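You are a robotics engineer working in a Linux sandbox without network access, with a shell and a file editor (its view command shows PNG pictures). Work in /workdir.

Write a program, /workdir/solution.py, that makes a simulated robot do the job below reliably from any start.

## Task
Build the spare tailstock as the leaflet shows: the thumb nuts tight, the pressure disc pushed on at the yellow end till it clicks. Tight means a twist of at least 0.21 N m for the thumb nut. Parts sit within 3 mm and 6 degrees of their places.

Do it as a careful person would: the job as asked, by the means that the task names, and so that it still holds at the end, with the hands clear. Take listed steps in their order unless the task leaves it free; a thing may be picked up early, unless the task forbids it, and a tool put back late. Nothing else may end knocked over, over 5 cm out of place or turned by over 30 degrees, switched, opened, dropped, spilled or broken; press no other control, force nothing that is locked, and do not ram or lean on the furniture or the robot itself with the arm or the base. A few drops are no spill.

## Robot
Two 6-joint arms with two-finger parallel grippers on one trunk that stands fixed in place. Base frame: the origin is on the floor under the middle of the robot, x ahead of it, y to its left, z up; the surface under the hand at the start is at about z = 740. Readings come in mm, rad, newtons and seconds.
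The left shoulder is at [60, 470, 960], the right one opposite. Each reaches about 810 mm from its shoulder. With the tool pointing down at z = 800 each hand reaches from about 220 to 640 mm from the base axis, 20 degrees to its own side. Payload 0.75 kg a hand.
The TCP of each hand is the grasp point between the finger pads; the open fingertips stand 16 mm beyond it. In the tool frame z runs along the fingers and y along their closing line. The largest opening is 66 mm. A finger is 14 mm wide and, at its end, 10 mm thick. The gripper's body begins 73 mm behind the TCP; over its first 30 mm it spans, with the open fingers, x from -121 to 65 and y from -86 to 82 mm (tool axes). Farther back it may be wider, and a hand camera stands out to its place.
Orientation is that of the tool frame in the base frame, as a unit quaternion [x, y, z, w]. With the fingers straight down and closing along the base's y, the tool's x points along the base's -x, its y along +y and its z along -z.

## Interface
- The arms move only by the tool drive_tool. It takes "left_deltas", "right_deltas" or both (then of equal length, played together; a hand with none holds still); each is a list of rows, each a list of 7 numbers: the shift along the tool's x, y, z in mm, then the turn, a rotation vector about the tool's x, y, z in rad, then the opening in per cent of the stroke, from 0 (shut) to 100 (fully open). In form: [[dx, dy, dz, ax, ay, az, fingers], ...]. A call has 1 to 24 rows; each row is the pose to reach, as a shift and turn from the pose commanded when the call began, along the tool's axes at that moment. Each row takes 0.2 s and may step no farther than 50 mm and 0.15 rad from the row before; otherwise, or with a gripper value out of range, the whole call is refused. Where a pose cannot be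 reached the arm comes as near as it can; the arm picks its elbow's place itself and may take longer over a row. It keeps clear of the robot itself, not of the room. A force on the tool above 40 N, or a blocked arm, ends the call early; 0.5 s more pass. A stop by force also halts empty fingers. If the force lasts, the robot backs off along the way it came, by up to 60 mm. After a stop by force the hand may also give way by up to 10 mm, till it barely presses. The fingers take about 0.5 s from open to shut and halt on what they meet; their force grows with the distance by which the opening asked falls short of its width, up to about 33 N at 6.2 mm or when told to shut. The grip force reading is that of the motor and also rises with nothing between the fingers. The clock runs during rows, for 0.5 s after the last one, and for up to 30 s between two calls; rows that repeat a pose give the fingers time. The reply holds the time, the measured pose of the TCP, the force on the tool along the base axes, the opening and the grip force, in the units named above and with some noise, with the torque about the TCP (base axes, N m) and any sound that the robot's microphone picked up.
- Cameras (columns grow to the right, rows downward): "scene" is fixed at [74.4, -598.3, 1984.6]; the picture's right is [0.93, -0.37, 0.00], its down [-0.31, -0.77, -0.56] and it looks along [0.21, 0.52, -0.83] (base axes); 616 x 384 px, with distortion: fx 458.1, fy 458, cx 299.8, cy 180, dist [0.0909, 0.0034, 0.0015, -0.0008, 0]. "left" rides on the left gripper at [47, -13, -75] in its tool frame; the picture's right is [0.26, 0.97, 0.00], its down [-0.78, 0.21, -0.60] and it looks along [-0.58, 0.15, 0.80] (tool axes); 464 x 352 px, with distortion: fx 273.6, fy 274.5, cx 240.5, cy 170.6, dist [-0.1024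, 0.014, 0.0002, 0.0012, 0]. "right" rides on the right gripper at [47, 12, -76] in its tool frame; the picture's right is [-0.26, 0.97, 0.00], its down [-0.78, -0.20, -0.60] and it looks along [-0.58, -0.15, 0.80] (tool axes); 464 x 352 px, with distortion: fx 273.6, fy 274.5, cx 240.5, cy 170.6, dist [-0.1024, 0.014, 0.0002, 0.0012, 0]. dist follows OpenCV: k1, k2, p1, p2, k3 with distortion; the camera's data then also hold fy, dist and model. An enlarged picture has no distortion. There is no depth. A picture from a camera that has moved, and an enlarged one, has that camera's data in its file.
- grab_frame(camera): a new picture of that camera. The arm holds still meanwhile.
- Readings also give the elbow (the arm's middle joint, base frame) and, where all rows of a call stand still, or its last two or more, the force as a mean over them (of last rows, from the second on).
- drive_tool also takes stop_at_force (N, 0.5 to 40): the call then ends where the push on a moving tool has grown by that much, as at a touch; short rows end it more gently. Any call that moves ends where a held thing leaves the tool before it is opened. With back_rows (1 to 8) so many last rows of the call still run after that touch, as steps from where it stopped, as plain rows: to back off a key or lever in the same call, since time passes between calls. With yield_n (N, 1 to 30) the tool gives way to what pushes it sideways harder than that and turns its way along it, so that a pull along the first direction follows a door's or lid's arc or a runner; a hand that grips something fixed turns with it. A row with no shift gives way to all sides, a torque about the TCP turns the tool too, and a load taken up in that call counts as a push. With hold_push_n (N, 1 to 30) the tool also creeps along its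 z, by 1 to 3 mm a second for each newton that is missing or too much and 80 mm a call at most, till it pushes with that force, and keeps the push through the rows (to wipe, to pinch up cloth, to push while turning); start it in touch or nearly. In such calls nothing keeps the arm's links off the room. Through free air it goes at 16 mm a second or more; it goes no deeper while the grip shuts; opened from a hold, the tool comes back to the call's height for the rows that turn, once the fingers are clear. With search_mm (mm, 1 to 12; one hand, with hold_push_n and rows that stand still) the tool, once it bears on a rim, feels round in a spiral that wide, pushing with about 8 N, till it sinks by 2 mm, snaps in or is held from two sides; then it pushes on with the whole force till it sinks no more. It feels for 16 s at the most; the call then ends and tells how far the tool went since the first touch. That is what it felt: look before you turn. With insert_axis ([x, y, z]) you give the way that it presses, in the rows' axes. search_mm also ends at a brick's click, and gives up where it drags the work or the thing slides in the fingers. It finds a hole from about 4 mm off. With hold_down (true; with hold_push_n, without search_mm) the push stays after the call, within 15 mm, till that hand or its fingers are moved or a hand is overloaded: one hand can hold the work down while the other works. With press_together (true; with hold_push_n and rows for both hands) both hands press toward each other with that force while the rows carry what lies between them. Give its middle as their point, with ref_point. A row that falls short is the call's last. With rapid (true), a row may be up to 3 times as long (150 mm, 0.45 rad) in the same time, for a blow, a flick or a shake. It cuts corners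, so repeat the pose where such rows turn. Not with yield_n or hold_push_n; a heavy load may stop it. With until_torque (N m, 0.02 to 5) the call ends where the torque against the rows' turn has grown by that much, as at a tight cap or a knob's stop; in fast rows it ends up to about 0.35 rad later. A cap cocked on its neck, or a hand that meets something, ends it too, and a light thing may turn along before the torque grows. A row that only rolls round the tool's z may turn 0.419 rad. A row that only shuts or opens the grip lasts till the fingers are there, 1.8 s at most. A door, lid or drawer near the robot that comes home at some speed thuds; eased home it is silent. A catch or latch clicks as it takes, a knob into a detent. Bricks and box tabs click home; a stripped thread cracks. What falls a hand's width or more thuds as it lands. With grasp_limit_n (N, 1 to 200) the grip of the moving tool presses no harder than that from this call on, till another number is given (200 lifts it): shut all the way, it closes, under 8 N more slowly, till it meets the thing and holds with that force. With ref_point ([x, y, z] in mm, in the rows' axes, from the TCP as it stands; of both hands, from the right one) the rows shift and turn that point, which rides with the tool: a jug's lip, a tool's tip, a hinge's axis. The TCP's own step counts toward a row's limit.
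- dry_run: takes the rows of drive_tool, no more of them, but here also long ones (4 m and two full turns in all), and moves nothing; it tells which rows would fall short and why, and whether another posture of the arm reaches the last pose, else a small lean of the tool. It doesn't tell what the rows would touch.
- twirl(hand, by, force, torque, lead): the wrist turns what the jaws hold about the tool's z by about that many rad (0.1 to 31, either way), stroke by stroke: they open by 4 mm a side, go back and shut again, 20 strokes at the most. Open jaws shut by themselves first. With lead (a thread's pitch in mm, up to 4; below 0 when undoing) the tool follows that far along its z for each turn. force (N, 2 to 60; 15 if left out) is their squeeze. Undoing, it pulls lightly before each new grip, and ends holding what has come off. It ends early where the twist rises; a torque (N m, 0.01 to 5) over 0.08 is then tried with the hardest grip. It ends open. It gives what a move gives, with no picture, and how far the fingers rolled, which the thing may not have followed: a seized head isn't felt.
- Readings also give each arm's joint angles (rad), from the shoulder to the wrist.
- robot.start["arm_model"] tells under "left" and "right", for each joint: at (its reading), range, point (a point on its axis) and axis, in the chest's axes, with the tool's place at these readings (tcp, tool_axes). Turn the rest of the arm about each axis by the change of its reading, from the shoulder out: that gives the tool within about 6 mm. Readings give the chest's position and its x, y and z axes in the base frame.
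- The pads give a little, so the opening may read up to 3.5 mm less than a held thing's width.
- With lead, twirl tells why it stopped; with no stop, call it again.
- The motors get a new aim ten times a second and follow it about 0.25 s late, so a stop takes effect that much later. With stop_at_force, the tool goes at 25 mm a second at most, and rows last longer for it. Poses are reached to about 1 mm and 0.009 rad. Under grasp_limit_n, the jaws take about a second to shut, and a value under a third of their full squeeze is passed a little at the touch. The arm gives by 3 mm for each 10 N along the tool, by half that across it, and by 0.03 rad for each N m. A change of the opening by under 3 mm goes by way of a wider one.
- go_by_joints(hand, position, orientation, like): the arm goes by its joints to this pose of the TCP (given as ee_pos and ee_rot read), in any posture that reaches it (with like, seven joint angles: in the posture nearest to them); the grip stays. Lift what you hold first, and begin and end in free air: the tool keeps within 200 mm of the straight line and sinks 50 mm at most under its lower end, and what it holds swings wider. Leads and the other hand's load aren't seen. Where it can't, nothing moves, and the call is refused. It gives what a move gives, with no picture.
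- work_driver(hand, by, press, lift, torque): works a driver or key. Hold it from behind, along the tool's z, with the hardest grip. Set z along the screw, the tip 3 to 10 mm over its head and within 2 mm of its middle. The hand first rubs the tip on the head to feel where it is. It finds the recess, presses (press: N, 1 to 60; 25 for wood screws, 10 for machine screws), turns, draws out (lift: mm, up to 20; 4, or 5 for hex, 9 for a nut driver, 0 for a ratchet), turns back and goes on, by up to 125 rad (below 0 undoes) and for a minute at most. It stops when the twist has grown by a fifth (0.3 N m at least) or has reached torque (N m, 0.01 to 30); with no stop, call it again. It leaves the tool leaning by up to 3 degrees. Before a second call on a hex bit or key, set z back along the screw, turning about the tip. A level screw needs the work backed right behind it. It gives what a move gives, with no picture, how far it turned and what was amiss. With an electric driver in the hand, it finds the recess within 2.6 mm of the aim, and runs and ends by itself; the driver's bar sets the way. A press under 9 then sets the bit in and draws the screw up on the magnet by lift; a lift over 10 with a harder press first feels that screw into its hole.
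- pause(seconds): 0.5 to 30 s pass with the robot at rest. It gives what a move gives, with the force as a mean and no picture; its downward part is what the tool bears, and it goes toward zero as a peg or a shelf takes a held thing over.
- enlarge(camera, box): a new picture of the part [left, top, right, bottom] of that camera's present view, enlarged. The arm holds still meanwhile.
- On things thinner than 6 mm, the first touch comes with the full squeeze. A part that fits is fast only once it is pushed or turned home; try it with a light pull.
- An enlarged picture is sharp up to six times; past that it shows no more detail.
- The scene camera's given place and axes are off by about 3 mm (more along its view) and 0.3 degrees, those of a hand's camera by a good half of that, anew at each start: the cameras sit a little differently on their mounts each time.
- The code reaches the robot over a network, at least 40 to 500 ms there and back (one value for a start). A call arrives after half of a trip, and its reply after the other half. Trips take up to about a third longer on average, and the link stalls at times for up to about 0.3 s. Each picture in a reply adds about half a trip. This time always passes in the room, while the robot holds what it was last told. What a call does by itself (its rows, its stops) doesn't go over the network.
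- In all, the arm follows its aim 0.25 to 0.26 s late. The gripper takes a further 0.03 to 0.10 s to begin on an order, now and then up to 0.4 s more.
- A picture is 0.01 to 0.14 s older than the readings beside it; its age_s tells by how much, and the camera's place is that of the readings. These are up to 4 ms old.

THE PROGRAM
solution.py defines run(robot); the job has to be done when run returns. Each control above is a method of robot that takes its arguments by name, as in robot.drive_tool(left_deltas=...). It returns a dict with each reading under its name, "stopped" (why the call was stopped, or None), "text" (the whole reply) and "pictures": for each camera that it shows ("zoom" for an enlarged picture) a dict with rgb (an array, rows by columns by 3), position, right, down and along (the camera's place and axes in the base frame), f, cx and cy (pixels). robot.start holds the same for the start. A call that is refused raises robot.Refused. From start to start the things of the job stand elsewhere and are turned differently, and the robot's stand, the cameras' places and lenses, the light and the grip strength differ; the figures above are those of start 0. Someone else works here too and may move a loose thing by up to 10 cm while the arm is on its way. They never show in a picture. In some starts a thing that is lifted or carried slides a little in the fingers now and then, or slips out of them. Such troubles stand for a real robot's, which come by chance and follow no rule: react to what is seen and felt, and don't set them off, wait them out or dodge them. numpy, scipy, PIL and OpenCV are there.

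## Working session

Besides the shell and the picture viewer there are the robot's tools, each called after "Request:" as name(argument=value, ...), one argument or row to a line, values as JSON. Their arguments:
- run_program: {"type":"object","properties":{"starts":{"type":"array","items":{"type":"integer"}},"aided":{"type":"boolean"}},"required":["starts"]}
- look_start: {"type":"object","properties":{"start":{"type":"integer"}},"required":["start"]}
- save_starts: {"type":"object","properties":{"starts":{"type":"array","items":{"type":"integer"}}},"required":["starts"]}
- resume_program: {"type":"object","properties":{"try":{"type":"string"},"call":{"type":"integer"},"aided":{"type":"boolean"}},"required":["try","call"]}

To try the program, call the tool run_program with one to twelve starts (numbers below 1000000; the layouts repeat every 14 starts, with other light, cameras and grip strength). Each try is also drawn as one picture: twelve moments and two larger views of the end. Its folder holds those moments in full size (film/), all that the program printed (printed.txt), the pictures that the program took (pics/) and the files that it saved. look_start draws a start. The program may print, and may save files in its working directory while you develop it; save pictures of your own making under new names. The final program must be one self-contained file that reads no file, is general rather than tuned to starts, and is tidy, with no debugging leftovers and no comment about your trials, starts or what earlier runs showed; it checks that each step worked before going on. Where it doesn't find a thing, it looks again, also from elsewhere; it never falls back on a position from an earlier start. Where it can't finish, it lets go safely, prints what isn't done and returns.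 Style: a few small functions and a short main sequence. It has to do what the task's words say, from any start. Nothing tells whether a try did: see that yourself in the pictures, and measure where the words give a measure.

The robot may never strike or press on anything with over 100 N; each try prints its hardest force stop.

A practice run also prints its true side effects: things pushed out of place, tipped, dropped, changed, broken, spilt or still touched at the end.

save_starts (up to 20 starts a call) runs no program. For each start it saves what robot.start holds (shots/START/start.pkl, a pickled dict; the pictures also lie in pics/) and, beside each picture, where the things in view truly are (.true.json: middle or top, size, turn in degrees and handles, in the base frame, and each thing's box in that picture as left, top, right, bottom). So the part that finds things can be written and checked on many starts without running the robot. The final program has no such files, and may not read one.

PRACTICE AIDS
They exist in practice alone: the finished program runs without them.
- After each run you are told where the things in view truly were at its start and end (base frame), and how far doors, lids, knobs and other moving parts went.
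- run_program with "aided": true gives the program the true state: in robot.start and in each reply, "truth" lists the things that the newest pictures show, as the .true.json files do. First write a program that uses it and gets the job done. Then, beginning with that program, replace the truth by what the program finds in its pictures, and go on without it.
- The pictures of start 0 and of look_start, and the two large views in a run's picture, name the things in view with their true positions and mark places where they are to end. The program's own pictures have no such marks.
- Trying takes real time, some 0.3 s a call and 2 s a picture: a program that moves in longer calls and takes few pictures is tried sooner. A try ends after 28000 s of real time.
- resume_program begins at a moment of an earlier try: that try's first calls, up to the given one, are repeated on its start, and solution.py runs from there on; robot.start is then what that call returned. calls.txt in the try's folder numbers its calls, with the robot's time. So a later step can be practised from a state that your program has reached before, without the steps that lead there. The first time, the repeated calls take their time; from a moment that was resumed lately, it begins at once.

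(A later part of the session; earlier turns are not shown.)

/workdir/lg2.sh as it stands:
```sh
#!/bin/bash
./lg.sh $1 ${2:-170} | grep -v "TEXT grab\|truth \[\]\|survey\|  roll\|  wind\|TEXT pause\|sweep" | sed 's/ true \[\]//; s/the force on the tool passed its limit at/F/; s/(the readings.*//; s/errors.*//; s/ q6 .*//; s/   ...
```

```bash
cd /workdir && cat src/b_parts.py src/e_bench.py; cat dev_tail.py
```

```text
# ------------------------------------------------------------------ the things on the bench

TABLE = 740.0
GREEN, GOLD, WOOD, DARK, STEEL, BORE, SHINY, UNSURE, NOTHING = *range(8), -1
STUDS = [(x, y) for y in (50, -50) for x in (45, -45)]
PLATE_TOP, STUD_TOP, AXIS = 15.3, 81.7, 52.3


def painted(paint, *pieces):
    return [(points, paint) for points in pieces]


def plate_pieces():
    studs = [lathe([(3.9, 5), (3.9, STUD_TOP - 0.9), (3, STUD_TOP)], at, 12) for at in STUDS]
    bolts = [lathe([(6.3, 5), (6.3, 21)], (x, 86.7), 12) for x in (-62, 62)]
    return (painted(STEEL, box((-79.8, 79.8), (-87.6, 100), (0, PLATE_TOP))) + painted(SHINY, *studs, *bolts)
            + painted(GOLD, box((-79.8, 79.8), (-103.8, -87.6), (0, PLATE_TOP))))


def stud_holes(top):
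    return painted(DARK, *both_sides(lathe([(4.9, -0.02), (4.9, top + 0.02)], (45, 0), 16)))


def block_pieces():
    foot = prism([(-70, 0), (70, 0), (70, 11.2), (60, 15.5), (-60, 15.5), (-70, 11.2)], (-14, 14))
    tower = prism([(18.3, 5), (60, 5), (60, 15.5), (58, 42), (20.1, 42), (18.3, 39.4)], (-14, 14))
    return painted(GREEN, foot, box((-19, 19), (-14, 14), (5, 19.7)), *both_sides(tower)) + stud_holes(42)


def shell_pieces():
    bore = [(10.65 * np.cos(a), 20.8 - 10.65 * np.sin(a)) for a in np.linspace(0, np.pi, 9)]
    bed = [prism([p, q, (p[0], 3.7), (q[0], 3.7)], (-18.6, 18.6)) for p, q in zip(bore, bore[1:])]
    cheek = prism([(10.65, 0), (19.15, 0), (23, 3.85), (23, 20.8), (10.65, 20.8)], (14.7, 18.6))
    flange = [*both_sides(cheek), box((-11, 11), (14.7, 18.6), (0, 5))]
    wall = box((10.65, 17.15), (-15, 15), (3.7, 20.8))
    return painted(GOLD, *bed, *both_sides(wall), *flange, *[p * [1, -1, 1] for p in flange])


def cap_pieces():
    ear = box((18, 58), (-14, 14), (0, 13.7))
    crown = prism([(36 * np.sin(a), 36 * np.cos(a) - 6) for a in np.radians(range(-60, 61, 15))], (-14, 14))
    nipple = [lathe([(r, 25), (r, top)], sides=12) for r, top in ((3.45, 32.3), (2.3, 37.4))]
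    return painted(GREEN, *both_sides(ear), crown) + painted(GOLD, *nipple) + stud_holes(13.7)


def nut_pieces():
    return (painted(STEEL, lathe([(8.4, 0), (8.4, 20)]), lathe([(13.6, 15), (13.6, 27)]))
            + painted(BORE, lathe([(5.1, -0.02), (5.1, 27.02)], sides=16)))


def spindle_pieces():
    collars = [lathe([(14, z - 4), (15, z - 3), (15, z + 3), (14, z + 4)]) for z in (-10.5, 41.5)]
    shaft = [lathe([(5.5, -92), (7, -90), (7, -70)]), lathe([(10, -76), (10, 92)])]
    return painted(DARK, *collars) + painted(SHINY, *shaft)


def disc_pieces():
    rim = lathe([(27, -11.5), (28, -10.5), (28, -0.5), (27, 0.5)], sides=32)
    return (painted(DARK, rim, lathe([(17, -3), (17, 17.5)], sides=32))
            + painted(STEEL, lathe([(15, -9), (15, -13.5), (11.2, -17.5)]))
            + painted(BORE, lathe([(8.7, 15), (8.7, 17.52)], sides=16)))


def board_pieces():
    pegs = [lathe([(3, 2), (3, 17)], (0, y), 8) for y in (-75, -25, 25, 75)]
    return painted(WOOD, box((-25, 25), (-100, 100), (0, 9))) + painted(UNSURE, *pegs)


FOUND, SET, BOTH = 1, 2, 3


class Kind(Solid):
    """A sort of thing: its shape and colours, how it may lie, and how it may be held.

    A lie is (tilt, span of distinct headings, whether a thing may be found so, set down so, or both).
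    A hold is (point between the pads, how far beyond the TCP that point is, closing direction, width, cost).
    """

    def __init__(self, name, pieces, count, colours, lies, holds=(), folds=2):
        super().__init__(pieces)
        self.name, self.count, self.colours, self.holds = name, count, colours, holds
        self.girth = int(np.sort(np.ptp(self.vertices, axis=0))[1] / 2)
        self.symmetries = np.array([turned(Z, FULL * k / folds) for k in range(folds)])
        tilted = [pose(turn=tilt) @ pose(-self.centre) for tilt, _, _ in lies]
        lies = [(shifted(T, Z * (TABLE - self.bottom(T))), *lie[1:]) for T, lie in zip(tilted, lies)]
        self.lies, self.rests = ([(T, span) for T, span, use in lies if use & wanted] for wanted in (FOUND, SET))


UPRIGHT, FLIPPED, ON_SIDE, ON_END, TOPPLING = 0 * X, HALF * X, -HALF / 2 * X, HALF / 2 * Y, -0.735 * HALF * X
PLATE = Kind('plate', plate_pieces(), 1, [STEEL, GOLD], [(UPRIGHT, FULL, FOUND)])
STAND = Kind('spindle rest', painted(WOOD, box((-30, 30), (-150, 150), (0, 9))), 1, [WOOD], [(UPRIGHT, HALF, FOUND)])
BOARD = Kind('nut board', board_pieces(), 1, [WOOD], [(UPRIGHT, HALF, FOUND)])
BLOCK = Kind('block', block_pieces(), 2, [GREEN],
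             [(UPRIGHT, HALF, BOTH), (ON_SIDE, FULL, BOTH), (FLIPPED, HALF, FOUND), (TOPPLING, FULL, SET)],
             [((0, 0, 13), 8, Y, 28, 0), *[((x, 0, 32), 8, X, 40.5, 3) for x in (-38.7, 38.7)],
              *[((x, 0, 21), 8, closing, 42, 9) for x in (-28, 28) for closing in (Z, -Z)]])
CAP = Kind('cap', cap_pieces(), 2, [GREEN],
           [(UPRIGHT, HALF, BOTH), (ON_SIDE, FULL, FOUND), (0.47 * ON_SIDE, FULL, SET), (TOPPLING, FULL, SET)],
           [((0, 0, 25.5), 9, Y, 28, 0), *[((x, 0, 12), 10, Y, 28, 6 + abs(x) / 10) for x in (-45, -22, 22, 45)],
            *[((x, -9.5, 6.85), 12, closing, 13.7, 3) for x in (-43, 43) for closing in (Z, -Z)]])
SHELL = Kind('shell', shell_pieces(), 4, [GOLD],
             [(UPRIGHT, HALF, BOTH), (FLIPPED, HALF, BOTH), (ON_SIDE, FULL, BOTH), (ON_END, FULL, BOTH)],
             [((0, 0, 10.5), 9, Y, 37.2, 0), ((0, 0, 7), 9, X, 34.3, 0), ((0, 0, 12), 9, X, 34.3, 0.2),
              *[((x, 0, z), 10, Y, 37.2, 3) for x in (-12, 12) for z in (7, 13.8)],
              *[((0, y, z), 10, X, 46, 4) for y in (-13, 13) for z in (7, 13.8)]])
DISC = Kind('disc', disc_pieces(), 1, [STEEL], [(ON_SIDE, FULL, BOTH), (UPRIGHT, 0, FOUND), (FLIPPED, 0, BOTH)],
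            [((0, 0, -5.5), 10, X, 56, 0)], 36)
SPINDLE = Kind('spindle', spindle_pieces(), 1, [STEEL], [(ON_SIDE, FULL, BOTH)], [((0, 0, 8), 8, X, 20, 0)], 36)
NUT = Kind('nut', nut_pieces(), 4, [STEEL],
           [(UPRIGHT, 0, BOTH), (FLIPPED, 0, FOUND), (ON_SIDE, FULL, BOTH), (0.79 * ON_SIDE, FULL, FOUND)],
           [((0, 0, 23.5), 8, X, 27.2, 0), ((0, 0, 20), 10, X, 27.2, 0.3), ((0, 0, 4), 10, X, 16.8, 0.5)], 24)
MASS = {BLOCK: 0.3, CAP: 0.15, SHELL: 0.1, DISC: 0.18, SPINDLE: 0.48, NUT: 0.07}
ON_STAND = {SPINDLE: (0, 44, 33), DISC: (0, -117, 37)}
FIXTURES = [PLATE, STAND, BOARD]
KINDS = [*FIXTURES, BLOCK, CAP, SHELL, DISC, SPINDLE, NUT]

STROKE = 66.1


@lru_cache
def hand(width, padded=False):
    """The hand in the tool's frame, open by this much; padded, with room to spare round the fingertips."""
    finger = np.vstack([box((-1.3, 8.4), (0, 2.4), [15.6]), box((-15.8, 16.6), (3.9, 20), [-25])])
    if padded:
        finger = np.vstack([finger, box((-7, 8.4), (0, 10), [15.6])])
    knuckle = np.vstack([box((-16.5, 17.5), (3, 21), [-24]), box((-26, 31), (4, 28), (-43, -57)),
                         box((-21, 22), (5, 28), [-72])])
    palm = [box((-22, 22), (-84, 84), (-102, -72)), box((-40, 24), (-25, 25), (-205, -100)),
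            box((20, 66), (-27, 27), (-92, -66)),
            prism([(-40, -135), (-90, -135), (-127, -110), (-113, -86), (-40, -100)], (-24, 24))]
    solid = Solid(painted(DARK, *both_sides(finger + Y * width / 2, 1))
                  + painted(UNSURE, *both_sides(knuckle + Y * width / 2, 1), *palm))
    solid.sharp[:] = False
    return solid


UPPER_ARM = Solid(painted(UNSURE, box((-45, 45), (-50, 50), (-100, 240)), box((-45, 105), (-60, 60), (230, 345))))
FOREARM = Solid(painted(UNSURE, box((-45, 320), (-45, 45), (-35, 35))))
DECK_EDGE = box((180, 155), range(-600, 601, 8), (836, 810))


class Seat:
    """A place in the tailstock: its pose on the plate and the way that a part comes from.

    entries: how far out along that way the part meets something; home: how far it slides on by itself;
    play: how far aside it may then be; sweeps: radii within which to feel for an entry; on: seats it has to suit.
    """

    def __init__(self, name, kind, place, tilt=UPRIGHT, way=Z, entries=(), home=2.5, play=2.8, sweeps=(3.5, 5), on=()):
        self.name, self.kind, self.pose, self.way, self.thing = name, kind, pose(place, tilt), way, None
        self.entries, self.home, self.play, self.sweeps, self.on = entries, home, play, sweeps, on


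BLOCKS = [Seat('a block', BLOCK, (0, y, PLATE_TOP), entries=[66.4]) for y in (-50, 50)]
LOWER = [Seat('a lower shell', SHELL, (0, y, AXIS - 20.8), entries=[25.8], on=[below])
         for y, below in zip((-50, 50), BLOCKS)]
SHAFT = Seat('the spindle', SPINDLE, (0, -15.5, AXIS), ON_SIDE, entries=[15], on=LOWER)
UPPER_SHELLS = [Seat('an upper shell', SHELL, (0, y, AXIS + 20.8), FLIPPED, entries=[15, 5], on=[below])
                for y, below in zip((-50, 50), BLOCKS)]
CAPS = [Seat('a cap', CAP, (0, y, 58.3), entries=[23.4, 14.8], on=[below]) for y, below in zip((-50, 50), UPPER_SHELLS)]
NUTS = [Seat('a thumb nut', NUT, (x, y, 72), entries=[9.7], home=8.8, play=1.5) for x, y in STUDS]
END = Seat('the pressure disc', DISC, (0, -108.5, AXIS), ON_SIDE, -Y, entries=[13], home=9.5, sweeps=[2], on=[SHAFT])
SEATS = [*BLOCKS, *LOWER, SHAFT, *UPPER_SHELLS, *CAPS, *NUTS, END]


# ------------------------------------------------------------------ the bench and its cameras

class Camera(Body):
    def __init__(self, bench, name):
        super().__init__(bench.belief)
        self.robot, self.name, self.first = bench.robot, name, bench.robot.start['pictures'][name]
        self.size, self.colour = np.array(self.first['rgb'].shape[1::-1]), None

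    def pixels(self, points):
        """Where points lie in the camera's own, distorted picture."""
        points = apply(inv(self.pose), points)
        plane = (points[:, :2] / points[:, 2:].clip(1)).clip(-1.2, 1.2)
        plane *= 1 + self.first['dist'][0] * norm(plane)[:, None] ** 2
        return project(lens_of(self.first), np.c_[plane, np.ones(len(plane))])

    def picture(self, points=None):
        """An enlarged picture that holds these points, as far as they are in view; else the whole view."""
        low, high = np.zeros(2), self.size
        if points is not None:
            pixels = self.pixels(points).clip(0, self.size)
            half = self.size * np.clip((np.ptp(pixels, axis=0) / self.size).max(), 1 / 6, 1) / 2
            middle = ((pixels.min(0) + pixels.max(0)) / 2).clip(half, self.size - half)
            low, high = middle - half, middle + half
        corners = np.r_[low, high].round().astype(int).tolist()
        picture = self.robot.enlarge(camera=self.name, box=corners)['pictures']['zoom']
        if self.colour is None:
            self.colour = bench_colour(picture)
        frame = self.pose
        return dict(picture, position=frame[:3, 3], right=frame[:3, 0], down=frame[:3, 1], along=frame[:3, 2])

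    def look(self, thing=None):
        """A new view, narrowed to a thing if one is given."""
        points = thing and apply(thing.pose, thing.kind.corners + 8 * unit(thing.kind.corners - thing.kind.centre))
        return View(self.picture(points), self)


class Bench:
    """The robot, the things on the bench and all that is known of them."""

    def __init__(self, robot):
        self.robot, self.belief, self.parking, self.front = robot, Belief(), False, None
        self.decoys, self.mishaps, self.upset = [], [], set()
        self.things = [Body(self.belief, kind) for kind in KINDS for _ in range(kind.count)]
        self.plate = self.things[0]
        self.camera = Camera(self, 'scene')
        self.camera.put(frame_of(self.camera.first), np.zeros(6))
        self.arms = [Arm(self, side) for side in ('left', 'right')]

    def known(self, *kinds):
        return [thing for thing in self.things if thing.local is not None and thing.kind in (kinds or KINDS)]

    def missing(self, *kinds):
        return [thing for thing in self.things if thing.local is None and thing.kind in kinds]

    def lying(self, *kinds):
        """The known parts that are neither held nor built in."""
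        return [thing for thing in self.known(*kinds) if not thing.parent and thing.kind not in FIXTURES]

    def letdowns(self, point):
        """How often a part has seemed to be at this point, to no avail."""
        return sum(norm(spot - point) < 30 for spot in self.decoys)

    def nearer_arm(self, point):
        return min(self.arms, key=lambda arm: norm(point - arm.shoulder))

    def solids(self, but=None):
        placed = [(thing.kind, thing.pose) for thing in self.known() if thing is not but]
        return placed + [solid for arm in self.arms if arm is not but for solid in arm.solids()]

    def cloud(self, but=None):
        """Points on all that a hand has to keep clear of."""
        return np.vstack([DECK_EDGE, *(apply(thing.pose, thing.kind.cloud) for thing in self.known() if thing is not but)])

    def fit(self, view, body, **options):
        return fit(view, body, self.solids(but=body), **options)

    def measure(self, view, body, spread, mover=None):
        """Fit a body after a move, its own or another's, of about this size or several times as much.

        Tells whether the body was found.
        """
        belief = self.belief
        tries = [(0.5, belief.mean, belief.cov)]
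        for scale in (1, 5, 10):
            belief.mean, belief.cov = tries[0][1].copy(), tries[0][2].copy()
            (mover or body).loosen(scale * spread)
            tries.append((self.fit(view, body, enough=0).share - scale / 250, belief.mean, belief.cov))
            if tries[-1][0] > 0.7:
                break
        merit, belief.mean, belief.cov = max(tries, key=lambda entry: entry[0])
        return merit > 0.5


# ================================================================== DEVELOPMENT ONLY
import pickle as _pickle, io as _io, zlib as _zlib, base64 as _b64, time as _time, os as _os, traceback as _tb
np.set_printoptions(precision=2, suppress=True, linewidth=200)
DEV = SimpleNamespace(calls=0, clock=0, bench=None, pic=0, truth=None, t0=_time.time(), view=None)
_print = print


def print(*a):
    line = f'[{DEV.calls} {DEV.clock:.0f}s] ' + ' '.join(str(x) for x in a)
    with open('log.txt', 'a') as f:
        f.write(line + '\n')
    if 'Not done' in line or 'real time' in line:
        _print(line)


class Spy:
    def __init__(self, robot):
        self.robot, self.start, self.Refused = robot, robot.start, robot.Refused

    def __getattr__(self, name):
        def call(**kw):
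            try:
                r = getattr(self.robot, name)(**kw)
            except self.Refused as e:
                print('REFUSED', name, str(e)[:300])
                raise
            DEV.calls += 1
            DEV.clock = r.get('clock', DEV.clock)
            if r.get('truth'):
                DEV.truth = r['truth']
            if r.get('stopped'):
                print('STOPPED', name, r['stopped'])
            extra = [l for l in r.get('text', '').split('\n') if l and not l.startswith(('stops so far', 'stopped', 'left_', 'right_', 'clock', 'chest', 'left joints allow', 'right joints allow'))]
            if extra and name != 'enlarge':
                print('TEXT', name, extra)
            if 'left_joint angles' in r:
                DEV.last = {k: v for k, v in r.items() if k not in ('pictures', 'truth')}
            return r
        return call


def _ids():
    d = {id(k): ('kind', i) for i, k in enumerate(KINDS)}
    return d


def dump_state(bench):
    ids = _ids()

    class P(_pickle.Pickler):
        def persistent_id(self, o):
            if o is bench.robot:
                return ('robot', 0)
            if id(o) in ids:
                return ids[id(o)]
            if isinstance(o, (Bench, Body, Arm, Belief)):
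                pass
            if isinstance(o, type) and o.__name__ in ('Bench', 'Body', 'Arm', 'Belief', 'Camera'):
                return ('class', o.__name__)
            if isinstance(o, View):
                return ('none', 0)
            if isinstance(o, np.ndarray) and o.ndim == 3 and o.dtype == np.uint8:
                return ('none', 0)
    f = _io.BytesIO()
    P(f).dump((bench, [s.thing for s in SEATS], DEV.calls))
    return _zlib.compress(f.getvalue(), 1)


def load_state(data, robot):
    class U(_pickle.Unpickler):
        def persistent_load(self, p):
            return {'robot': lambda: robot, 'kind': lambda: KINDS[p[1]], 'class': lambda: globals()[p[1]], 'none': lambda: None}[p[0]]()
    bench, things, DEV.calls = U(_io.BytesIO(_zlib.decompress(data))).load()
    for s, t in zip(SEATS, things):
        s.thing = t
    return bench


def save(name, data):
    with open(name, 'wb') as f:
        f.write(data)


def overlay(view, solids, scale=1.5):
    im = cv2.resize(np.uint8(view.rgb.clip(0, 255)), None, fx=scale, fy=scale, interpolation=cv2.INTER_CUBIC)
    for i, (s, T) in enumerate(solids):
        if s in (UPPER_ARM, FOREARM):
            continue
        try:
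            e = view.edges(s, T, solids[:i] + solids[i + 1:], T[:3, 3], step=4)
        except Exception:
            continue
        for p in e.pixel:
            u, v = ((p + .5) * scale).astype(int)
            im[v:v + 2, u:u + 2] = (255, 0, 0)
    return im


def flush_overlay():
    if DEV.view is not None:
        view, n = DEV.view
        DEV.view = None
        cv2.imwrite(f'o{n:04d}.jpg', overlay(view, DEV.bench.solids())[..., ::-1])


_bench_fit, _picture, _send, _fill, _take, _survey, _inspect = Bench.fit, Camera.picture, Arm.play, fill, grasp, survey, inspect


def _fit(self, view, body, **options):
    before = body.pose
    seen = inv(view.frame) @ before
    r = _bench_fit(self, view, body, **options)
    now = inv(view.frame) @ body.pose
    name = body.side if isinstance(body, Arm) else body.kind.name
    print(f'    fit {name}{"*" if body is not None and any(a.held is body for a in self.arms) else ""} {r.share:.2f}/{r.seen:.0f} moved',
          view.frame[:3, :3] @ (now - seen)[:3, 3], round(np.degrees(norm(twist(now @ inv(seen))[3:])), 1))
    DEV.view = (view, DEV.calls)
    return r


def _pic(self, points=None):
    flush_overlay()
    p = _picture(self, points)
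    if self.name != 'scene':
        save(f's{DEV.calls:04d}.state', dump_state(DEV.bench))
        save(f'p{DEV.calls:04d}.pkl', _pickle.dumps((self.name, {k: v for k, v in p.items()}, DEV.truth)))
    return p


def _snd(self, commands, **options):
    flush_overlay()
    q0 = self.pose
    try:
        if self.held and DEV.fuse is not None:
            if DEV.fuse < len(commands):
                k, DEV.fuse = DEV.fuse, None
                cut = max(k - 18, 0)
                if cut:
                    _send(self, commands[:cut], **options)
                rows = (list(commands[cut:k + 3]) + [commands[min(k + 2, len(commands) - 1)]] * 2)
                deltas = [[*twist(inv(self.command) @ T).tolist(), self.opening if i < k - cut else min(100, (self.width + 14) / .661)] for i, T in enumerate(rows)]
                print('INJECT', self.held.kind.name, 'near', apply(commands[k] @ inv(self.pose), self.held.centre).round())
                self.read(self.robot.drive_tool(**{f'{self.side}_deltas': deltas}))
                self.lose_command()
                raise Slipped
            DEV.fuse -= len(commands)
        return _send(self, commands, **options)
    except Slipped:
        print('SLIPPED', self.held.kind.name, 'from', q0[:3, 3].round(), 'at', self.centre.round(), 'w', self.width, 'rows', len(commands))
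        self.robot.pause(seconds=2)
        r = self.robot.grab_frame(camera=self.side)
        cv2.imwrite(f'slip{DEV.calls}.png', r['pictures'][self.side]['rgb'][..., ::-1])
        print('  truth', [(t['name'], t['centre'], t.get('yaw'), t.get('tilt')) for t in self.robot.grab_frame(camera='scene').get('truth') or [] if self.held.kind.name.replace('shell', 'half') in t['name'] and 'centre' in t])
        raise


_regain = Arm.regain_command


def _reg(self):
    flush_overlay()
    _regain(self)


Arm.regain_command = _reg


def fill(bench, seat):
    if seat.thing:
        return
    save(f'c{DEV.calls:04d}.state', dump_state(bench))
    DEV.seat = seat
    print('=====', SEATS.index(seat), seat.name, 'real', round(_time.time() - DEV.t0), 'errors', *[np.degrees(a.error).round(1) for a in bench.arms])
    if SEATS.index(seat) >= STOP_AT:
        raise Trouble('dev stop')
    return _fill(bench, seat)


def grasp(bench, move):
    T = move.thing.pose @ move.pick
    print('take', move.thing.kind.name, move.arm.side, 'at', move.thing.centre.round(), 'tool z', T[:3, 2], 'cost %.1f' % move.cost, 'legs', move.legs, 'w', move.grip.width, 'relay', None if move.relay is None else move.relay[:3, 3].round())
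    r = _take(bench, move)
    print('  taken', r, 'width', move.arm.width, 'of', move.grip.width)
    DEV.fuse = int(DICE.integers(*ROWS)) if r and DICE.random() < INJECT.get(move.thing.kind.name, 0) and DEV.drops.count(DEV.seat) < MOST_DROPS else None
    if DEV.fuse:
        DEV.drops.append(DEV.seat)
    return r


def survey(bench):
    _survey(bench)
    print('survey', ' '.join('%s%s%s' % (t.kind.name[:3], t.centre[:2].round().astype(int), {1: '', -1: 'F', 0: 'S'}[round(t.pose[2, 2])]) for t in bench.known() if not t.parent),
          'missing', [t.kind.name for t in bench.things if t.local is None])


def inspect(bench, arm, thing):
    was = thing.centre
    found = _inspect(bench, arm, thing)
    print('inspect', thing.kind.name, arm.side, was.round(), '->', [(t.centre.round(1), round(float(t.pose[2, 2]), 1)) for t in found])
    return found


def tell(w, bench, move, seat):
    arm = move.arm
    print('  ' + w, seat_error(bench, seat, move.thing) * [1, 1, 1, 57, 57, 57], 'tool', (inv(bench.plate.pose) @ arm.pose)[:3, 3] - seat.pose[:3, 3], 'q6 %.2f' % arm.q[5], 'w', arm.width, 'F', arm.reply[arm.side + '_wrist_force'], arm.reply[arm.side + '_moment'])


_mount, _sweep, _heave = mount, Arm.sweep, heave


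def mount(bench, move, seat):
    r = _mount(bench, move, seat)
    tell(f'mounted {r}', bench, move, seat)
    return r


def _told(f):
    def g(bench, move, seat):
        r = f(bench, move, seat)
        tell(f'SEATED {f.__name__} {r}', bench, move, seat)
        return r
    return g


leave, tighten, press = _told(leave), _told(tighten), _told(press)


def heave(bench, arm):
    path = _heave(bench, arm)
    print('  heave', round(burden(arm.q, arm.mass)), '->', round(burden(path[-1], arm.mass)), len(path))
    return path


def _swp(self, T, way, radius):
    print('  sweep', radius, 'short', ((self.pose - T)[:3, 3]).round(1))
    _sweep(self, T, way, radius)


Arm.sweep = _swp
_roll = Arm.roll


def _rol(self, angle, step, **options):
    q = self.q[5]
    r = _roll(self, angle, step, **options)
    if angle > 0:
        nut = min(DEV.bench.known(NUT), key=lambda t: norm(t.centre - self.centre))
        p = inv(DEV.bench.plate.pose)
        print('    roll %.2f->%.2f' % (q, self.q[5]), step, r, 'nut z %.1f' % ((p @ nut.pose)[2, 3] - 72), 'tool', apply(p @ self.pose, 8 * Z) - apply(p @ nut.pose, 23.5 * Z), 'w', self.width, 'tq %.2f' % self.torque) if angle > 0.3 else DEV.steps.append('%.2f:%.2f(%.1f,%.1f)' % (self.q[5], self.torque, self.width, norm((apply(self.pose, 8 * Z) - apply(nut.pose, 23.5 * Z))[:2])))
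    else:
        print('    back tq %.2f' % self.torque)
    return r


Arm.roll = _rol
_wind, _search = wind, search
DEV.steps, DEV.seat = [], None


def wind(arm):
    DEV.steps = []
    r = _wind(arm)
    if r and PROBE and DEV.seat is NUTS[3]:
        DEV.steps.append('PROBE')
        nut = min(DEV.bench.known(NUT), key=lambda t: norm(t.centre - arm.centre))
        for _ in range(8):
            if arm.q[5] > 2.75 or not arm.roll(0.1, 0.11) or arm.torque > 0.75 or norm((apply(arm.pose, 8 * Z) - apply(nut.pose, 23.5 * Z))[:2]) > 3.5:
                break
    if DEV.steps:
        print('    wind', r, ' '.join(DEV.steps))
    return r


def search(bench, kinds, near, heading=0.0):
    before = bench.missing(*kinds)
    _search(bench, kinds, near, heading)
    if before:
        print('search', near.round(), [(t.kind.name, None if t.local is None else (t.centre.round(), round(float(t.pose[2, 2]), 1))) for t in before])


PROBE, MOST_DROPS, ROWS = False, 2, (7, 32)
INJECT, DICE, DEV.fuse, DEV.drops = {}, np.random.default_rng(), None, []
_confirmed = confirmed


def confirmed(bench, view, thing):
    was = thing.centre
    r = _confirmed(bench, view, thing)
    if thing.kind in bench.upset:
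        near = [np.round(t['centre']) for t in DEV.truth or [] if thing.kind.name.replace('shell', 'half') in t['name'] and 'centre' in t and norm(t['centre'] - was) < 40]
        print('  confirm', r, thing.kind.name, 'odd' * thing.odd, was.round(), thing.centre.round(), thing.pose[2, :3], 'true', near)
    return r


_nudge, _find_again = nudge, find_again


def nudge(bench, thing):
    print('NUDGE', thing.kind.name, thing.centre.round(), thing.pose[2, :3])
    _nudge(bench, thing)


def find_again(bench, things, near):
    print('again', [t.kind.name for t in things], near.round())
    _find_again(bench, things, near)


_follow = Arm.follow


def _fol(self, path, learn=True, **options):
    q0, p0, learnt, cmd0 = self.q.copy(), self.pose, self.learnt.copy(), self.command
    r = _follow(self, path, learn, **options)
    goal = link_frames(self.shoulder, path[-1] + self.error)[-1]
    print('      move', self.side[0], len(path), 'by', (goal - p0)[:3, 3].round(1), 'miss', (self.pose - goal)[:3, 3].round(1), 'dq', np.int32(1e3 * (path[-1] - q0)),
          'mq', (1e3 * (self.q - path[-1])).round().astype(int), 'shift', self.learnt[:3].round(1), 'F', self.reply[f'{self.side}_wrist_force'], 'R', int(solve(self.shoulder, goal)[1]))
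    with open('moves.pkl', 'ab') as f:
        _pickle.dump(dict(call=DEV.calls, side=self.side, q0=q0, path=np.array(path), q=self.q.copy(), learnt=learnt, learn=learn, cmd0=cmd0, cmd=self.command, adrift=self.adrift,
                          held=self.held.kind.name if self.held else None, force=self.reply[f'{self.side}_wrist_force']), f)
    return r


Arm.follow = _fol
Bench.fit, Camera.picture, Arm.play = _fit, _pic, _snd
_run, _prepare, _Bench = run, prepare, Bench.__init__


def _init(self, robot):
    DEV.bench = self
    if RESUME:
        old = load_state(_b64.b64decode(RESUME), robot)
        self.__dict__.update(old.__dict__)
        for arm in self.arms:
            arm.bench = self
    else:
        _Bench(self, robot)


def prepare(bench):
    if not RESUME:
        _prepare(bench)


def run(robot):
    Bench.__init__ = _init
    if RESUME:
        load_state(_b64.b64decode(RESUME), None)
    try:
        EXPERIMENT(Spy(robot)) if EXPERIMENT else _run(Spy(robot))
    except Exception:
        _print(_tb.format_exc())
    flush_overlay()
    try:
        r = robot.grab_frame(camera='scene')
        cv2.imwrite('end_scene.png', r['pictures']['scene']['rgb'][..., ::-1])
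        if r.get('truth'):
            save('truth_end.pkl', _pickle.dumps(r['truth']))
        if DEV.bench.plate.local is None:
            return
        p = DEV.bench.camera.picture(apply(DEV.bench.plate.pose, box((-100, 100), (-130, 110), (0, 100))))
        cv2.imwrite('end.png', p['rgb'][..., ::-1])
    except Exception:
        _print(_tb.format_exc())
    save(f'c{DEV.calls:04d}_end.state', dump_state(DEV.bench))
    print('real time', round(_time.time() - DEV.t0))


EXPERIMENT = None
```

```bash
cd /workdir && ls logs | tail -15; ls tries 2>/dev/null | tail -5; cat lg3.sh keep.sh st.sh; cat t44.py
```

```text
034_start317.txt
034_start318.txt
034_start319.txt
035_start316.txt
035_start320.txt
035_start321.txt
035_start331.txt
035_start333.txt
035_start400.txt
035_start401.txt
035_start402.txt
035_start403.txt
035_start404.txt
035_start405.txt
035_start406.txt
#!/bin/bash
./lg2.sh $1 ${2:-130} | grep -v "confirm\|TEXT\|again\|INJECT" | sed "s/bearing //g; s/tool z/z/; s/inspect/insp/; s/\.0,/,/g; s/\. / /g; s/\.\]/]/g; s/^\[\([0-9]*\) [0-9]*s\]/\1/" | awk '/taken True/{next} {print}'
#!/bin/bash
cd /workdir; for d in runs/$1_*; do cp $d/log.txt logs/$(basename $d).txt 2>/dev/null; done
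#!/bin/bash
for d in runs/$1_*; do f=$d/log.txt; echo "${d##*start}: $(grep -c SLIPPED $f) slips, $(grep -c 'taken False' $f) nograsp, $(grep -c 'mounted False' $f) nomount, $(grep -c 'SEATED.*False' $f) unseated, $(grep -c 'STOPPED.*limit' $f) force, $(grep -c '\] search' $f) searches, $(grep -c 'thud' $f) thuds, $(grep -c NUDGE $f) nudges"; done
import re,glob,sys,collections
import numpy as np
rows=collections.defaultdict(list)
for f in sorted(sum([glob.glob(f'logs/{r}_start*.txt') for r in sys.argv[1:]],[])):
    seat=None; sw=[]; arm=None; R=0
    for l in open(f):
        m=re.search(r'===== (\d+) (.*) real',l)
        if m: seat=m.group(2); sw=[]; n=0
        m=re.search(r'move (.) \d+ by.* R (\d+)',l)
        if m: R=int(m.group(2)); arm=m.group(1)
        m=re.search(r'sweep (\S+) short \[(.*)\]',l)
        if m: sw.append((float(m.group(1)),*map(float,m.group(2).split())))
        m=re.search(r'mounted (\w+) \[(.*?)\]',l)
        if m:
            n+=1
            if n<3: rows[seat].append((f[5:-4].replace('_start',':'),m.group(1),arm,R,sw,[float(x) for x in m.group(2).split()]))
            sw=[]
for seat,rs in rows.items():
    c=collections.Counter(min(len(r[4]),7) for r in rs)
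    print(seat,len(rs),'failed',sum(r[1]=='False' for r in rs),'sweeps',sorted(c.items()))
for seat in ('an upper shell','a lower shell','a cap'):
  print(seat)
  for r in rows[seat]:
    if len(r[4])>=2: print('  ',*r[:4],' '.join('%.0f(%.1f,%.1f)'%(s[0],s[2],s[3]) for s in r[4][:7]),'end y %.1f z %.1f'%(r[5][1],r[5][2]))
print('nuts')
import itertools
for lo,hi in ((0,480),(480,540),(540,560),(560,575),(575,620)):
    rs=[r for r in rows['a thumb nut'] if lo<=r[3]<hi]
    print(lo,hi,len(rs),'sweeps',[len(r[4]) for r in rs if r[4]],'z',np.sort([r[5][2] for r in rs]).round(1))
```

```bash
cd /workdir && grep -n "===== 5\|===== 6\|===== 7" logs/035_start403.txt; awk '/===== 6/{f=1} f{print}' logs/035_start403.txt | head -90 | cut -c1-230; python3 t44.py 034 035 | cut -c1-200
```

```text
247:[157 358s] ===== 5 an upper shell real 535 errors [ 0.3 -0.2 -0.2 -0.3  2.2  0.5] [ 0.2 -0.3  0.   0.5  0.8 -1.2]
a block 49 failed 1 sweeps [(0, 46), (1, 2), (4, 1)]
a lower shell 48 failed 0 sweeps [(0, 41), (1, 6), (2, 1)]
the spindle 24 failed 0 sweeps [(0, 24)]
an upper shell 49 failed 3 sweeps [(0, 18), (1, 14), (2, 9), (3, 4), (5, 1), (6, 2), (7, 1)]
a cap 46 failed 0 sweeps [(0, 25), (1, 17), (2, 2), (3, 1), (4, 1)]
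a thumb nut 88 failed 0 sweeps [(0, 80), (1, 5), (2, 1), (3, 1), (5, 1)]
the pressure disc 18 failed 0 sweeps [(0, 12), (1, 6)]
an upper shell
   034:313 True l 415 4(-1.3,5.7) 5(-1.7,5.7) end y -1.3 z 0.3
   034:316 False l 472 4(-2.7,6.5) 5(-1.6,5.0) 4(-1.4,5.9) 5(-1.6,5.6) 4(-1.3,5.6) 5(-0.0,5.6) end y -1.1 z 26.5
   034:316 True l 476 4(-0.8,6.2) 5(-1.5,6.6) end y -0.0 z 2.0
   034:317 True r 562 4(-0.5,3.9) 5(-0.3,5.0) end y -0.0 z 2.1
   034:318 True r 558 4(0.7,6.7) 5(1.8,6.8) 4(0.1,5.2) end y 0.4 z 2.4
   034:319 True r 576 4(0.6,4.9) 5(0.8,4.4) 4(0.8,4.0) 5(2.0,5.9) 4(0.5,6.1) end y 0.1 z 3.1
   035:321 True r 568 4(1.3,7.5) 5(0.1,4.0) 4(1.2,6.8) end y -0.0 z 2.3
   035:331 True r 574 4(2.0,6.8) 5(0.8,4.5) 4(0.7,5.5) end y 0.6 z 2.2
   035:333 True r 575 4(-0.1,5.5) 5(0.6,4.8) end y 0.2 z 3.2
   035:400 True l 396 4(-1.0,5.2) 5(-1.6,5.1) end y -0.9 z 1.5
   035:401 True r 566 4(-0.3,6.4) 5(-1.1,4.8) 4(0.6,4.4) end y 1.1 z 0.6
   035:401 True r 574 4(-0.4,4.7) 5(1.0,4.9) end y 0.8 z 1.1
   035:402 True r 566 4(0.5,6.6) 5(1.1,5.9) end y -1.2 z -1.0
   035:403 False r 578 4(1.0,5.5) 5(0.6,5.8) 4(1.8,5.6) 5(2.5,5.7) 4(1.6,6.1) 5(1.6,8.4) end y 3.0 z 27.1
   035:403 False r 580 4(1.1,4.8) 5(1.8,5.4) 4(0.3,4.7) 5(0.2,6.2) 4(0.9,7.9) 5(1.2,7.6) 4(1.3,7.7) end y 2.0 z 25.4
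   035:405 True r 558 4(0.8,6.0) 5(1.7,6.7) end y -0.2 z 0.1
   035:406 True l 468 4(-0.5,6.1) 5(-0.6,6.1) end y -1.5 z 0.1
a lower shell
   035:316 True l 420 4(-0.7,15.6) 5(-0.8,12.0) end y -1.1 z 0.8
a cap
   034:317 True r 556 4(1.6,5.7) 5(0.5,5.7) 4(0.8,5.8) end y 0.6 z 0.5
   034:318 True r 575 4(0.4,6.1) 4(0.6,7.4) end y 0.3 z 1.9
   035:316 True l 438 4(0.1,7.0) 5(-0.4,7.8) 4(-0.2,7.7) 5(0.4,7.8) end y -1.0 z 3.7
   035:401 True l 565 4(-1.5,15.1) 5(-1.1,14.7) end y -0.5 z 1.4
nuts
0 480 28 sweeps [] z [6.9 7.  7.1 7.2 7.3 7.3 7.4 7.4 7.4 7.4 7.5 7.5 7.5 7.5 7.5 7.5 7.6 7.6
 7.6 7.7 7.8 7.8 7.8 7.8 7.8 7.9 8.4 8.6]
480 540 25 sweeps [] z [6.7 6.8 6.8 7.  7.2 7.2 7.2 7.3 7.3 7.4 7.4 7.4 7.4 7.5 7.6 7.6 7.6 7.7
 7.7 7.9 8.  8.1 8.3 8.4 8.7]
540 560 12 sweeps [] z [6.9 7.  7.1 7.4 7.6 7.6 7.9 7.9 8.  8.6 8.6 8.6]
560 575 20 sweeps [1, 1, 2, 1, 3, 1] z [6.7 7.1 7.2 7.2 7.3 7.4 7.4 7.4 7.6 7.8 8.1 8.1 8.2 8.2 8.2 8.4 8.7 8.7
 8.8 9.6]
575 620 3 sweeps [1, 5] z [7.3 7.5 9. ]
```

```bash
cd /workdir && sed -n 247,330p logs/035_start403.txt | cut -c1-210
```

```text
[157 358s] ===== 5 an upper shell real 535 errors [ 0.3 -0.2 -0.2 -0.3  2.2  0.5] [ 0.2 -0.3  0.   0.5  0.8 -1.2]
[159 368s]       move l 24 by [-167.2  589.9   76.5] miss [-2.6 -0.8 -0.3] dq [1572 -795  943   32 -115 2340] mq [ 4 -8 10  0 -3  3] shift [ 0.7 -0.5 -2.3] F [1.8, 0.2, 0.4] R 339
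[161 375s]       move r 26 by [ 211.6  463.8 -102.8] miss [ 1.9  3.4 -0. ] dq [1784  615 -441 -382  115 -751] mq [  3   6 -12   1   2   3] shift [-1.  -0.1 -0.5] F [7.3, 6.3, -0.6] R 443
[162 375s]     fit shell 0.76/114 moved [-0.09 -0.11 -0.03] 0.0
[162 375s]     fit cap 0.81/58 moved [ 0.62 -3.68  0.18] 0.2
[162 375s]     fit nut 0.76/55 moved [-1.23 -1.59 -0.07] 0.3
[162 375s] inspect shell right [ 409. -281.  750.] -> [(array([ 408. , -283. ,  750.4]), -1.0)]
[162 375s] take shell right at [ 408. -283.  750.] tool z [ 0.03 -0.42 -0.91] cost 4.9 legs 1 w 34.3 relay None
[163 378s]       move r 2 by [ -3.4  -2.  -33.3] miss [-1.9 -0.5  1.1] dq [  2  63  23 -14 -76  32] mq [ 1 -7  9  2 -3  0] shift [-0.2  0.1 -1.3] F [-7.2, -5.5, -0.1] R 441
[164 378s]     fit shell 0.67/388 moved [-0.45 -0.64 -0.18] 0.0
[164 378s]     fit shell 0.67/393 moved [-0.47 -0.64 -0.13] 0.1
[164 378s]     fit shell 0.67/389 moved [-0.48 -0.65 -0.13] 0.1
[165 381s]       move r 3 by [  1.5  -2.3 -11. ] miss [2.3 0.6 0.7] dq [ -5  24   0  -8 -24   8] mq [-2 -1 -3 -3 -5 -1] shift [-0.4  0.5 -1.2] F [1.3, 1.6, -0.7] R 440
[166 383s]       move r 4 by [-2.3 -0.6 -0.7] miss [-0.4 -2.5 -0.7] dq [1 0 2 3 4 1] mq [-4 -3  9 -3 -7 -1] shift [-0.4  1.2 -1.2] F [4.0, 2.8, -2.8] R 440
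[167 385s]       move r 4 by [0.4 2.5 0.7] miss [-1.2  0.7 -0.5] dq [ 3  2 -9  3  6  1] mq [ 3 -1  4 -1 -4  8] shift [ 0.1  1.1 -1. ] F [4.2, 4.0, -1.1] R 440
[168 387s]       move r 3 by [  1.4  -3.7 -13.1] miss [0.7 0.5 0.1] dq [ -8  28   2  -8 -29   3] mq [ 1  1 -2 -3  0  0] shift [ 0.1  1.1 -1. ] F [-0.8, -0.7, -1.1] R 438
[169 388s]   taken True width 34.5 of 34.3
[170 390s]       move r 4 by [-0. -0. 30.] miss [ 1.4  1.7 -0.8] dq [  0 -68   0  13  62 -30] mq [ 0  4 -6  2 -3  3] shift [-0.1  0.9 -0.7] F [2.8, 3.5, -3.3] R 439
[172 399s]       move r 31 by [ 26.6 324.5  73.2] miss [ 0.4 -2.1 -4.9] dq [ 177  339 -930  711  -10 3058] mq [-2  4  5 -4 -1 -5] shift [-1.3  2.6  2.2] F [13.9, 15.0, -1.4] R 580
[173 399s]     fit plate 0.82/82 moved [-0.77  0.77  0.28] 0.1
[173 399s]     fit block 0.80/36 moved [-0.48 -0.38  0.45] 0.2
[173 399s]     fit shell* 0.71/152 moved [-0.09 -0.43  0.43] 0.1
[174 402s]       move r 3 by [ -1.8   2.8 -15.8] miss [-2.2  2.   1.5] dq [  3  12  33  15 -53 -13] mq [ 6  0 -6 -5  5  7] shift [0.2 1.1 1.2] F [3.5, 4.3, -2.5] R 576
[175 402s]     fit plate 0.84/78 moved [-0.24 -0.46 -1.05] 0.2
[175 402s]     fit block 0.74/36 moved [-0.21  0.18 -0.01] 0.0
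[175 402s]     fit shell* 0.72/149 moved [-0.02 -0.03  0.21] 0.1
[176 405s]       move r 3 by [  1.8  -2.  -12.7] miss [ 1.3 -0.3  1.4] dq [ -5  16  11   7 -21 -13] mq [-1  2 -9 -5  8  4] shift [-0.2  1.1  0.3] F [7.0, 8.9, -1.6] R 575
[177 407s]       move r 4 by [-1.3  0.3 -1.4] miss [ 0.2  0.4 -0.7] dq [ 0 -1  9  5 -7 -4] mq [ 1  5 -8 -5  5  4] shift [-0.2  0.8  0.3] F [4.4, 5.1, -3.6] R 576
[178 408s]       move r 3 by [-0.3 -0.3 -9.3] miss [ 0.6 -0.1  0.4] dq [ -1   7  17   9 -25 -12] mq [ -1   4 -10  -3   9   3] shift [-0.2  0.8  0.3] F [5.7, 4.3, -1.5] R 575
[179 410s]       move r 3 by [ -0.6   0.1 -10.4] miss [1.4 1.  5.5] dq [  0   9  17   6 -29 -10] mq [ -1  -4 -10  -2   8   6] shift [-0.2  0.8  0.3] F [0.0, 0.4, 0.5] R 574
[179 410s]   sweep 3.5 short [1.4 1.  5.5]
[180 416s]       move r 21 by [-4.9 -1.  -5.5] miss [3.8 1.2 5.5] dq [  5  -8  33   2 -20  -5] mq [-3 -6 -4  1 -7 -1] shift [-0.2  0.8  0.3] F [11.6, 12.2, -3.2] R 572
[181 417s]       move r 2 by [-0.3 -1.2 -5.5] miss [0.9 0.5 5.8] dq [ -1  17 -19  -2  19   0] mq [ 0 -6 -8 -3 10  6] shift [-0.2  0.8  0.3] F [-4.5, -4.9, -0.8] R 574
[181 417s]   sweep 5 short [0.9 0.6 5.8]
[182 423s]       move r 21 by [-5.9 -0.5 -5.8] miss [4.  1.4 5.9] dq [  6 -11  41   4 -27  -5] mq [ -3   0 -18  -3   7   1] shift [-0.2  0.8  0.3] F [13.9, 14.2, 0.3] R 571
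[183 424s]       move r 2 by [ 1.  -1.4 -5.9] miss [0.8 2.1 5.3] dq [ -3  16 -14   1  10  -1] mq [ 0 -4 -8  5  3  0] shift [-0.2  0.8  0.3] F [14.4, 17.2, -0.9] R 574
[184 426s]       move r 4 by [-0.1  0.  20.6] miss [-0.4 -0.1  0.1] dq [  0 -26 -18  -9  42  17] mq [ 0 -1  3  1 -1 -4] shift [-0.2  0.8  0.3] F [2.8, 3.3, -1.6] R 577
[185 428s]       move r 2 by [-0.4 -2.  10. ] miss [ 0.8  0.9 -0.6] dq [  0 -13 -10 -12  30  16] mq [  0   7 -11   0   3   0] shift [-0.5  0.5  0.6] F [2.7, 4.3, -4.1] R 577
[186 428s]     fit plate 0.82/80 moved [ 0.26 -0.29  0.24] 0.1
[186 428s]     fit block 0.65/40 moved [-0.29  1.08 -0.48] 0.3
[186 428s]     fit shell* 0.75/155 moved [0.01 0.   0.09] 0.1
[187 431s]       move r 4 by [ -1.2   0.3 -15.7] miss [ 0.  -0.4  0.5] dq [  3  18  15  -1 -29  -6] mq [ 1  1 -4 -5  6  2] shift [-0.4  0.5  0.2] F [-4.6, -5.8, -3.1] R 577
[188 433s]       move r 3 by [ -0.    0.4 -10.5] miss [-0.4  0.3 -3. ] dq [  0  12  13   9 -26 -10] mq [ 1  9 -9 -1  5  3] shift [-0.4  0.5  0.2] F [0.6, 0.7, -5.2] R 576
[189 434s]       move r 2 by [ 0.4 -0.4 -7. ] miss [0.7 1.7 5.6] dq [  0   4  15   5 -24 -11] mq [-1 -5 -7  7  4  0] shift [-0.4  0.5  0.2] F [10.3, 11.3, 0.6] R 575
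[189 434s]   sweep 3.5 short [0.7 1.8 5.6]
[190 440s]       move r 21 by [-4.2 -1.7 -5.6] miss [3.6 0.4 5.3] dq [  5  -7  30  -5 -16   0] mq [-4 -5 -7 -1  0  2] shift [-0.4  0.5  0.2] F [11.7, 12.2, 0.6] R 573
[191 441s]       move r 2 by [-0.1 -0.4 -5.3] miss [0.6 2.5 5.7] dq [ -1  16 -16   0  12  -2] mq [  1   0 -19   0  13   6] shift [-0.4  0.5  0.2] F [10.6, 12.1, 3.7] R 575
[191 441s]   sweep 5 short [0.5 2.5 5.7]
[192 447s]       move r 21 by [-5.6 -2.4 -5.7] miss [3.2 0.8 7.3] dq [  5 -17  52   1 -31  -5] mq [ -3 -10  -1   2  -4  -2] shift [-0.4  0.5  0.2] F [11.9, 13.0, -0.3] R 572
[193 448s]       move r 2 by [ 1.8 -0.8 -7.3] miss [0.2 0.8 6. ] dq [ -3  27 -32  -3  21   1] mq [ 0 -8 -2  3  6 -3] shift [-0.4  0.5  0.2] F [-1.4, -2.5, -1.0] R 575
[194 450s]       move r 4 by [-0.   0.  19.9] miss [0.7 0.9 3.5] dq [  0 -25 -18  -8  41  16] mq [ 0 -3 -5  0  3 -1] shift [-0.4  0.5  0.2] F [9.8, 10.1, -1.8] R 577
[195 452s]       move r 3 by [-0.9 -1.8 12.5] miss [-0.5 -1.8 -3.5] dq [  0 -14 -17 -11  39  22] mq [ 0 -3 16 -2 -9 -2] shift [0.3 1.5 2.5] F [16.0, 16.6, -1.8] R 579
[196 452s]     fit plate 0.83/84 moved [ 0.13 -0.39  0.37] 0.1
[196 452s]     fit block 0.75/46 moved [-0.33  0.69 -0.52] 0.1
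[196 452s]     fit shell* 0.74/152 moved [-0.    0.02  0.02] 0.4
[197 455s]       move r 4 by [  0.2   2.3 -18.7] miss [-0.8  0.4  2.7] dq [  0  24  19  16 -48 -21] mq [  2   2 -14  -6  17   5] shift [-0.1  1.7  0.8] F [-0.4, 1.2, -3.4] R 576
[198 457s]       move r 4 by [  0.8  -0.4 -12.7] miss [-0.5  0.5  1. ] dq [ -2  11  23  10 -37 -13] mq [ 0  3 -9  2 10  3] shift [-0.1  1.7  0.8] F [-2.1, -2.2, -2.6] R 575
[199 459s]       move r 3 by [  0.5  -0.6 -11. ] miss [1.1 1.6 6.1] dq [  0  10  16   2 -29 -11] mq [  0  -2 -16  -3  13   9] shift [-0.1  1.7  0.8] F [2.5, 0.2, -0.6] R 575
[199 459s]   sweep 3.5 short [1.1 1.6 6.1]
[200 464s]       move r 21 by [-4.6 -1.5 -6.1] miss [4.1 0.6 6. ] dq [  4 -10  40   3 -25  -8] mq [ -4  -1 -17  -2   9   2] shift [-0.1  1.7  0.8] F [-7.2, -9.6, -1.8] R 572
[201 466s]       move r 2 by [-0.6 -0.6 -6. ] miss [2.6 1.5 8.4] dq [ 0 12 -6  0  3 -2] mq [ -2   1 -30  -5  25   5] shift [-0.1  1.7  0.8] F [-13.8, -16.2, -1.1] R 575
[201 466s]   sweep 5 short [2.5 1.6 8.4]
[202 471s]       move r 21 by [-7.6 -1.5 -8.4] miss [4.9 0.1 6.2] dq [  8 -18  64   6 -43  -4] mq [ -6  -3 -13   1   5   0] shift [-0.1  1.7  0.8] F [-0.2, -2.2, -3.5] R 571
[203 473s]       move r 2 by [ 0.2 -0.1 -6.2] miss [0.1 1.9 5.6] dq [  0  19 -20  -1  12   0] mq [  1  -2 -15   2  13   2] shift [-0.1  1.7  0.8] F [4.9, 5.1, -1.5] R 575
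[204 475s]       move r 4 by [-0.   0.  20.3] miss [0.6 1.3 2.1] dq [  0 -25 -18  -8  42  17] mq [  0   7 -20   0  14   2] shift [-0.1  1.7  0.8] F [10.8, 12.6, -2.8] R 578
[204 475s]   mounted False [ 1.3   2.95 27.08  0.32  0.09  0.31] tool [ 1.42 -1.08 27.4 ] q6 2.33 w 34.5 F [10.8, 12.6, -2.8] [-0.18, 0.21, 0.1]
[206 484s]       move r 31 by [ -29.5 -330.2  -59.7] miss [-0.8  3.1  0.9] dq [ -176  -362   939  -737    31 -3021] mq [ 3 -1 -6 11  4 -1] shift [ 0.8 -0.3  0.4] F [-6.1, -3.8, -3.3] R 438
[207 484s]     fit shell* 0.71/351 moved [-0.03  0.25  0.14] 0.3
[208 486s]       move r 3 by [  0.7  -3.6 -13. ] miss [1.7 1.2 1. ] dq [ -6  26   7 -12 -31   9] mq [-1 -1 -5  1  0  2] shift [ 0.4 -0.4  0.4] F [-7.5, -6.4, -2.3] R 437
[209 488s]       move r 4 by [ -1.7  -1.2 -11. ] miss [1.  0.7 2.8] dq [  0  24   3  -6 -20   8] mq [-1 -5 -4  3  6 -1] shift [ 0.4 -0.4  0.4] F [-7.1, -6.2, -1.5] R 438
[211 492s]       move r 4 by [-0.9  9.6 44. ] miss [1.1 0.3 2.1] dq [ 18 -85 -28  27 110 -35] mq [-2 -2 -6  3  7 -2] shift [ 0.3 -0.5 -0.2] F [-1.5, -1.3, -1.6] R 445
[212 496s]       move r 6 by [-0.9 -9.2 10.3] miss [-1.1 -2.8 -0.2] dq [-12 -33  22  -6  14 -22] mq [-3 -7 13 -2 -7 -1] shift [ 0.6 -0.1 -0. ] F [2.5, 2.7, -0.9] R 442
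[213 496s]     fit shell 0.81/114 moved [-0.03 -0.06 -0.07] 0.1
[213 496s]     fit cap 0.81/62 moved [ 0.69 -0.63  0.02] 0.1
[213 496s]     fit nut 0.75/56 moved [ 0.36  0.06 -0.06] 0.2
[213 496s] inspect shell right [ 409. -283.  750.] -> [(array([ 409. , -282.7,  750.4]), -1.0)]
[213 496s] take shell right at [ 409. -283.  750.] tool z [ 0.03 -0.42 -0.91] cost 4.9 legs 1 w 34.3 relay None
[214 500s]       move r 2 by [  1.6   6.6 -33.3] miss [1.3 0.8 0.8] dq [  9  85 -19  -7 -56  38] mq [ 0  0 -4  0  0 -1] shift [ 0.5 -0.1 -0. ] F [-4.2, -4.1, -0.2] R 443
[215 500s]     fit shell 0.68/393 moved [-0.27  0.42  0.25] 0.0
[215 500s]     fit shell 0.67/391 moved [-0.29  0.42  0.31] 0.1
[215 500s]     fit shell 0.67/386 moved [-0.3   0.42  0.37] 0.2
[216 503s]       move r 3 by [ -1.5  -2.5 -10.3] miss [ 2.3 -0.3 -0.5] dq [ -2  18  10  -6 -24  10] mq [-5  3 -5  1 -4 -5] shift [ 0.1 -0.   0.2] F [-2.9, -3.4, -1.7] R 441
[217 505s]       move r 4 by [-2.3  0.3  0.5] miss [-0.4 -0.  -0.9] dq [ 5 -2  4 -1  3  5] mq [-1  5 -5  5  5 -3] shift [ 0.  -0.2  0.2] F [-1.2, -0.9, -0.4] R 441
[218 507s]       move r 3 by [  0.6  -3.  -12.7] miss [ 0.5 -0.1  0.2] dq [ -4  23  11 -14 -38  14] mq [-1 -1  0  0 -2  2] shift [ 0.  -0.2  0.2] F [-2.1, -2.4, -1.4] R 440
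```

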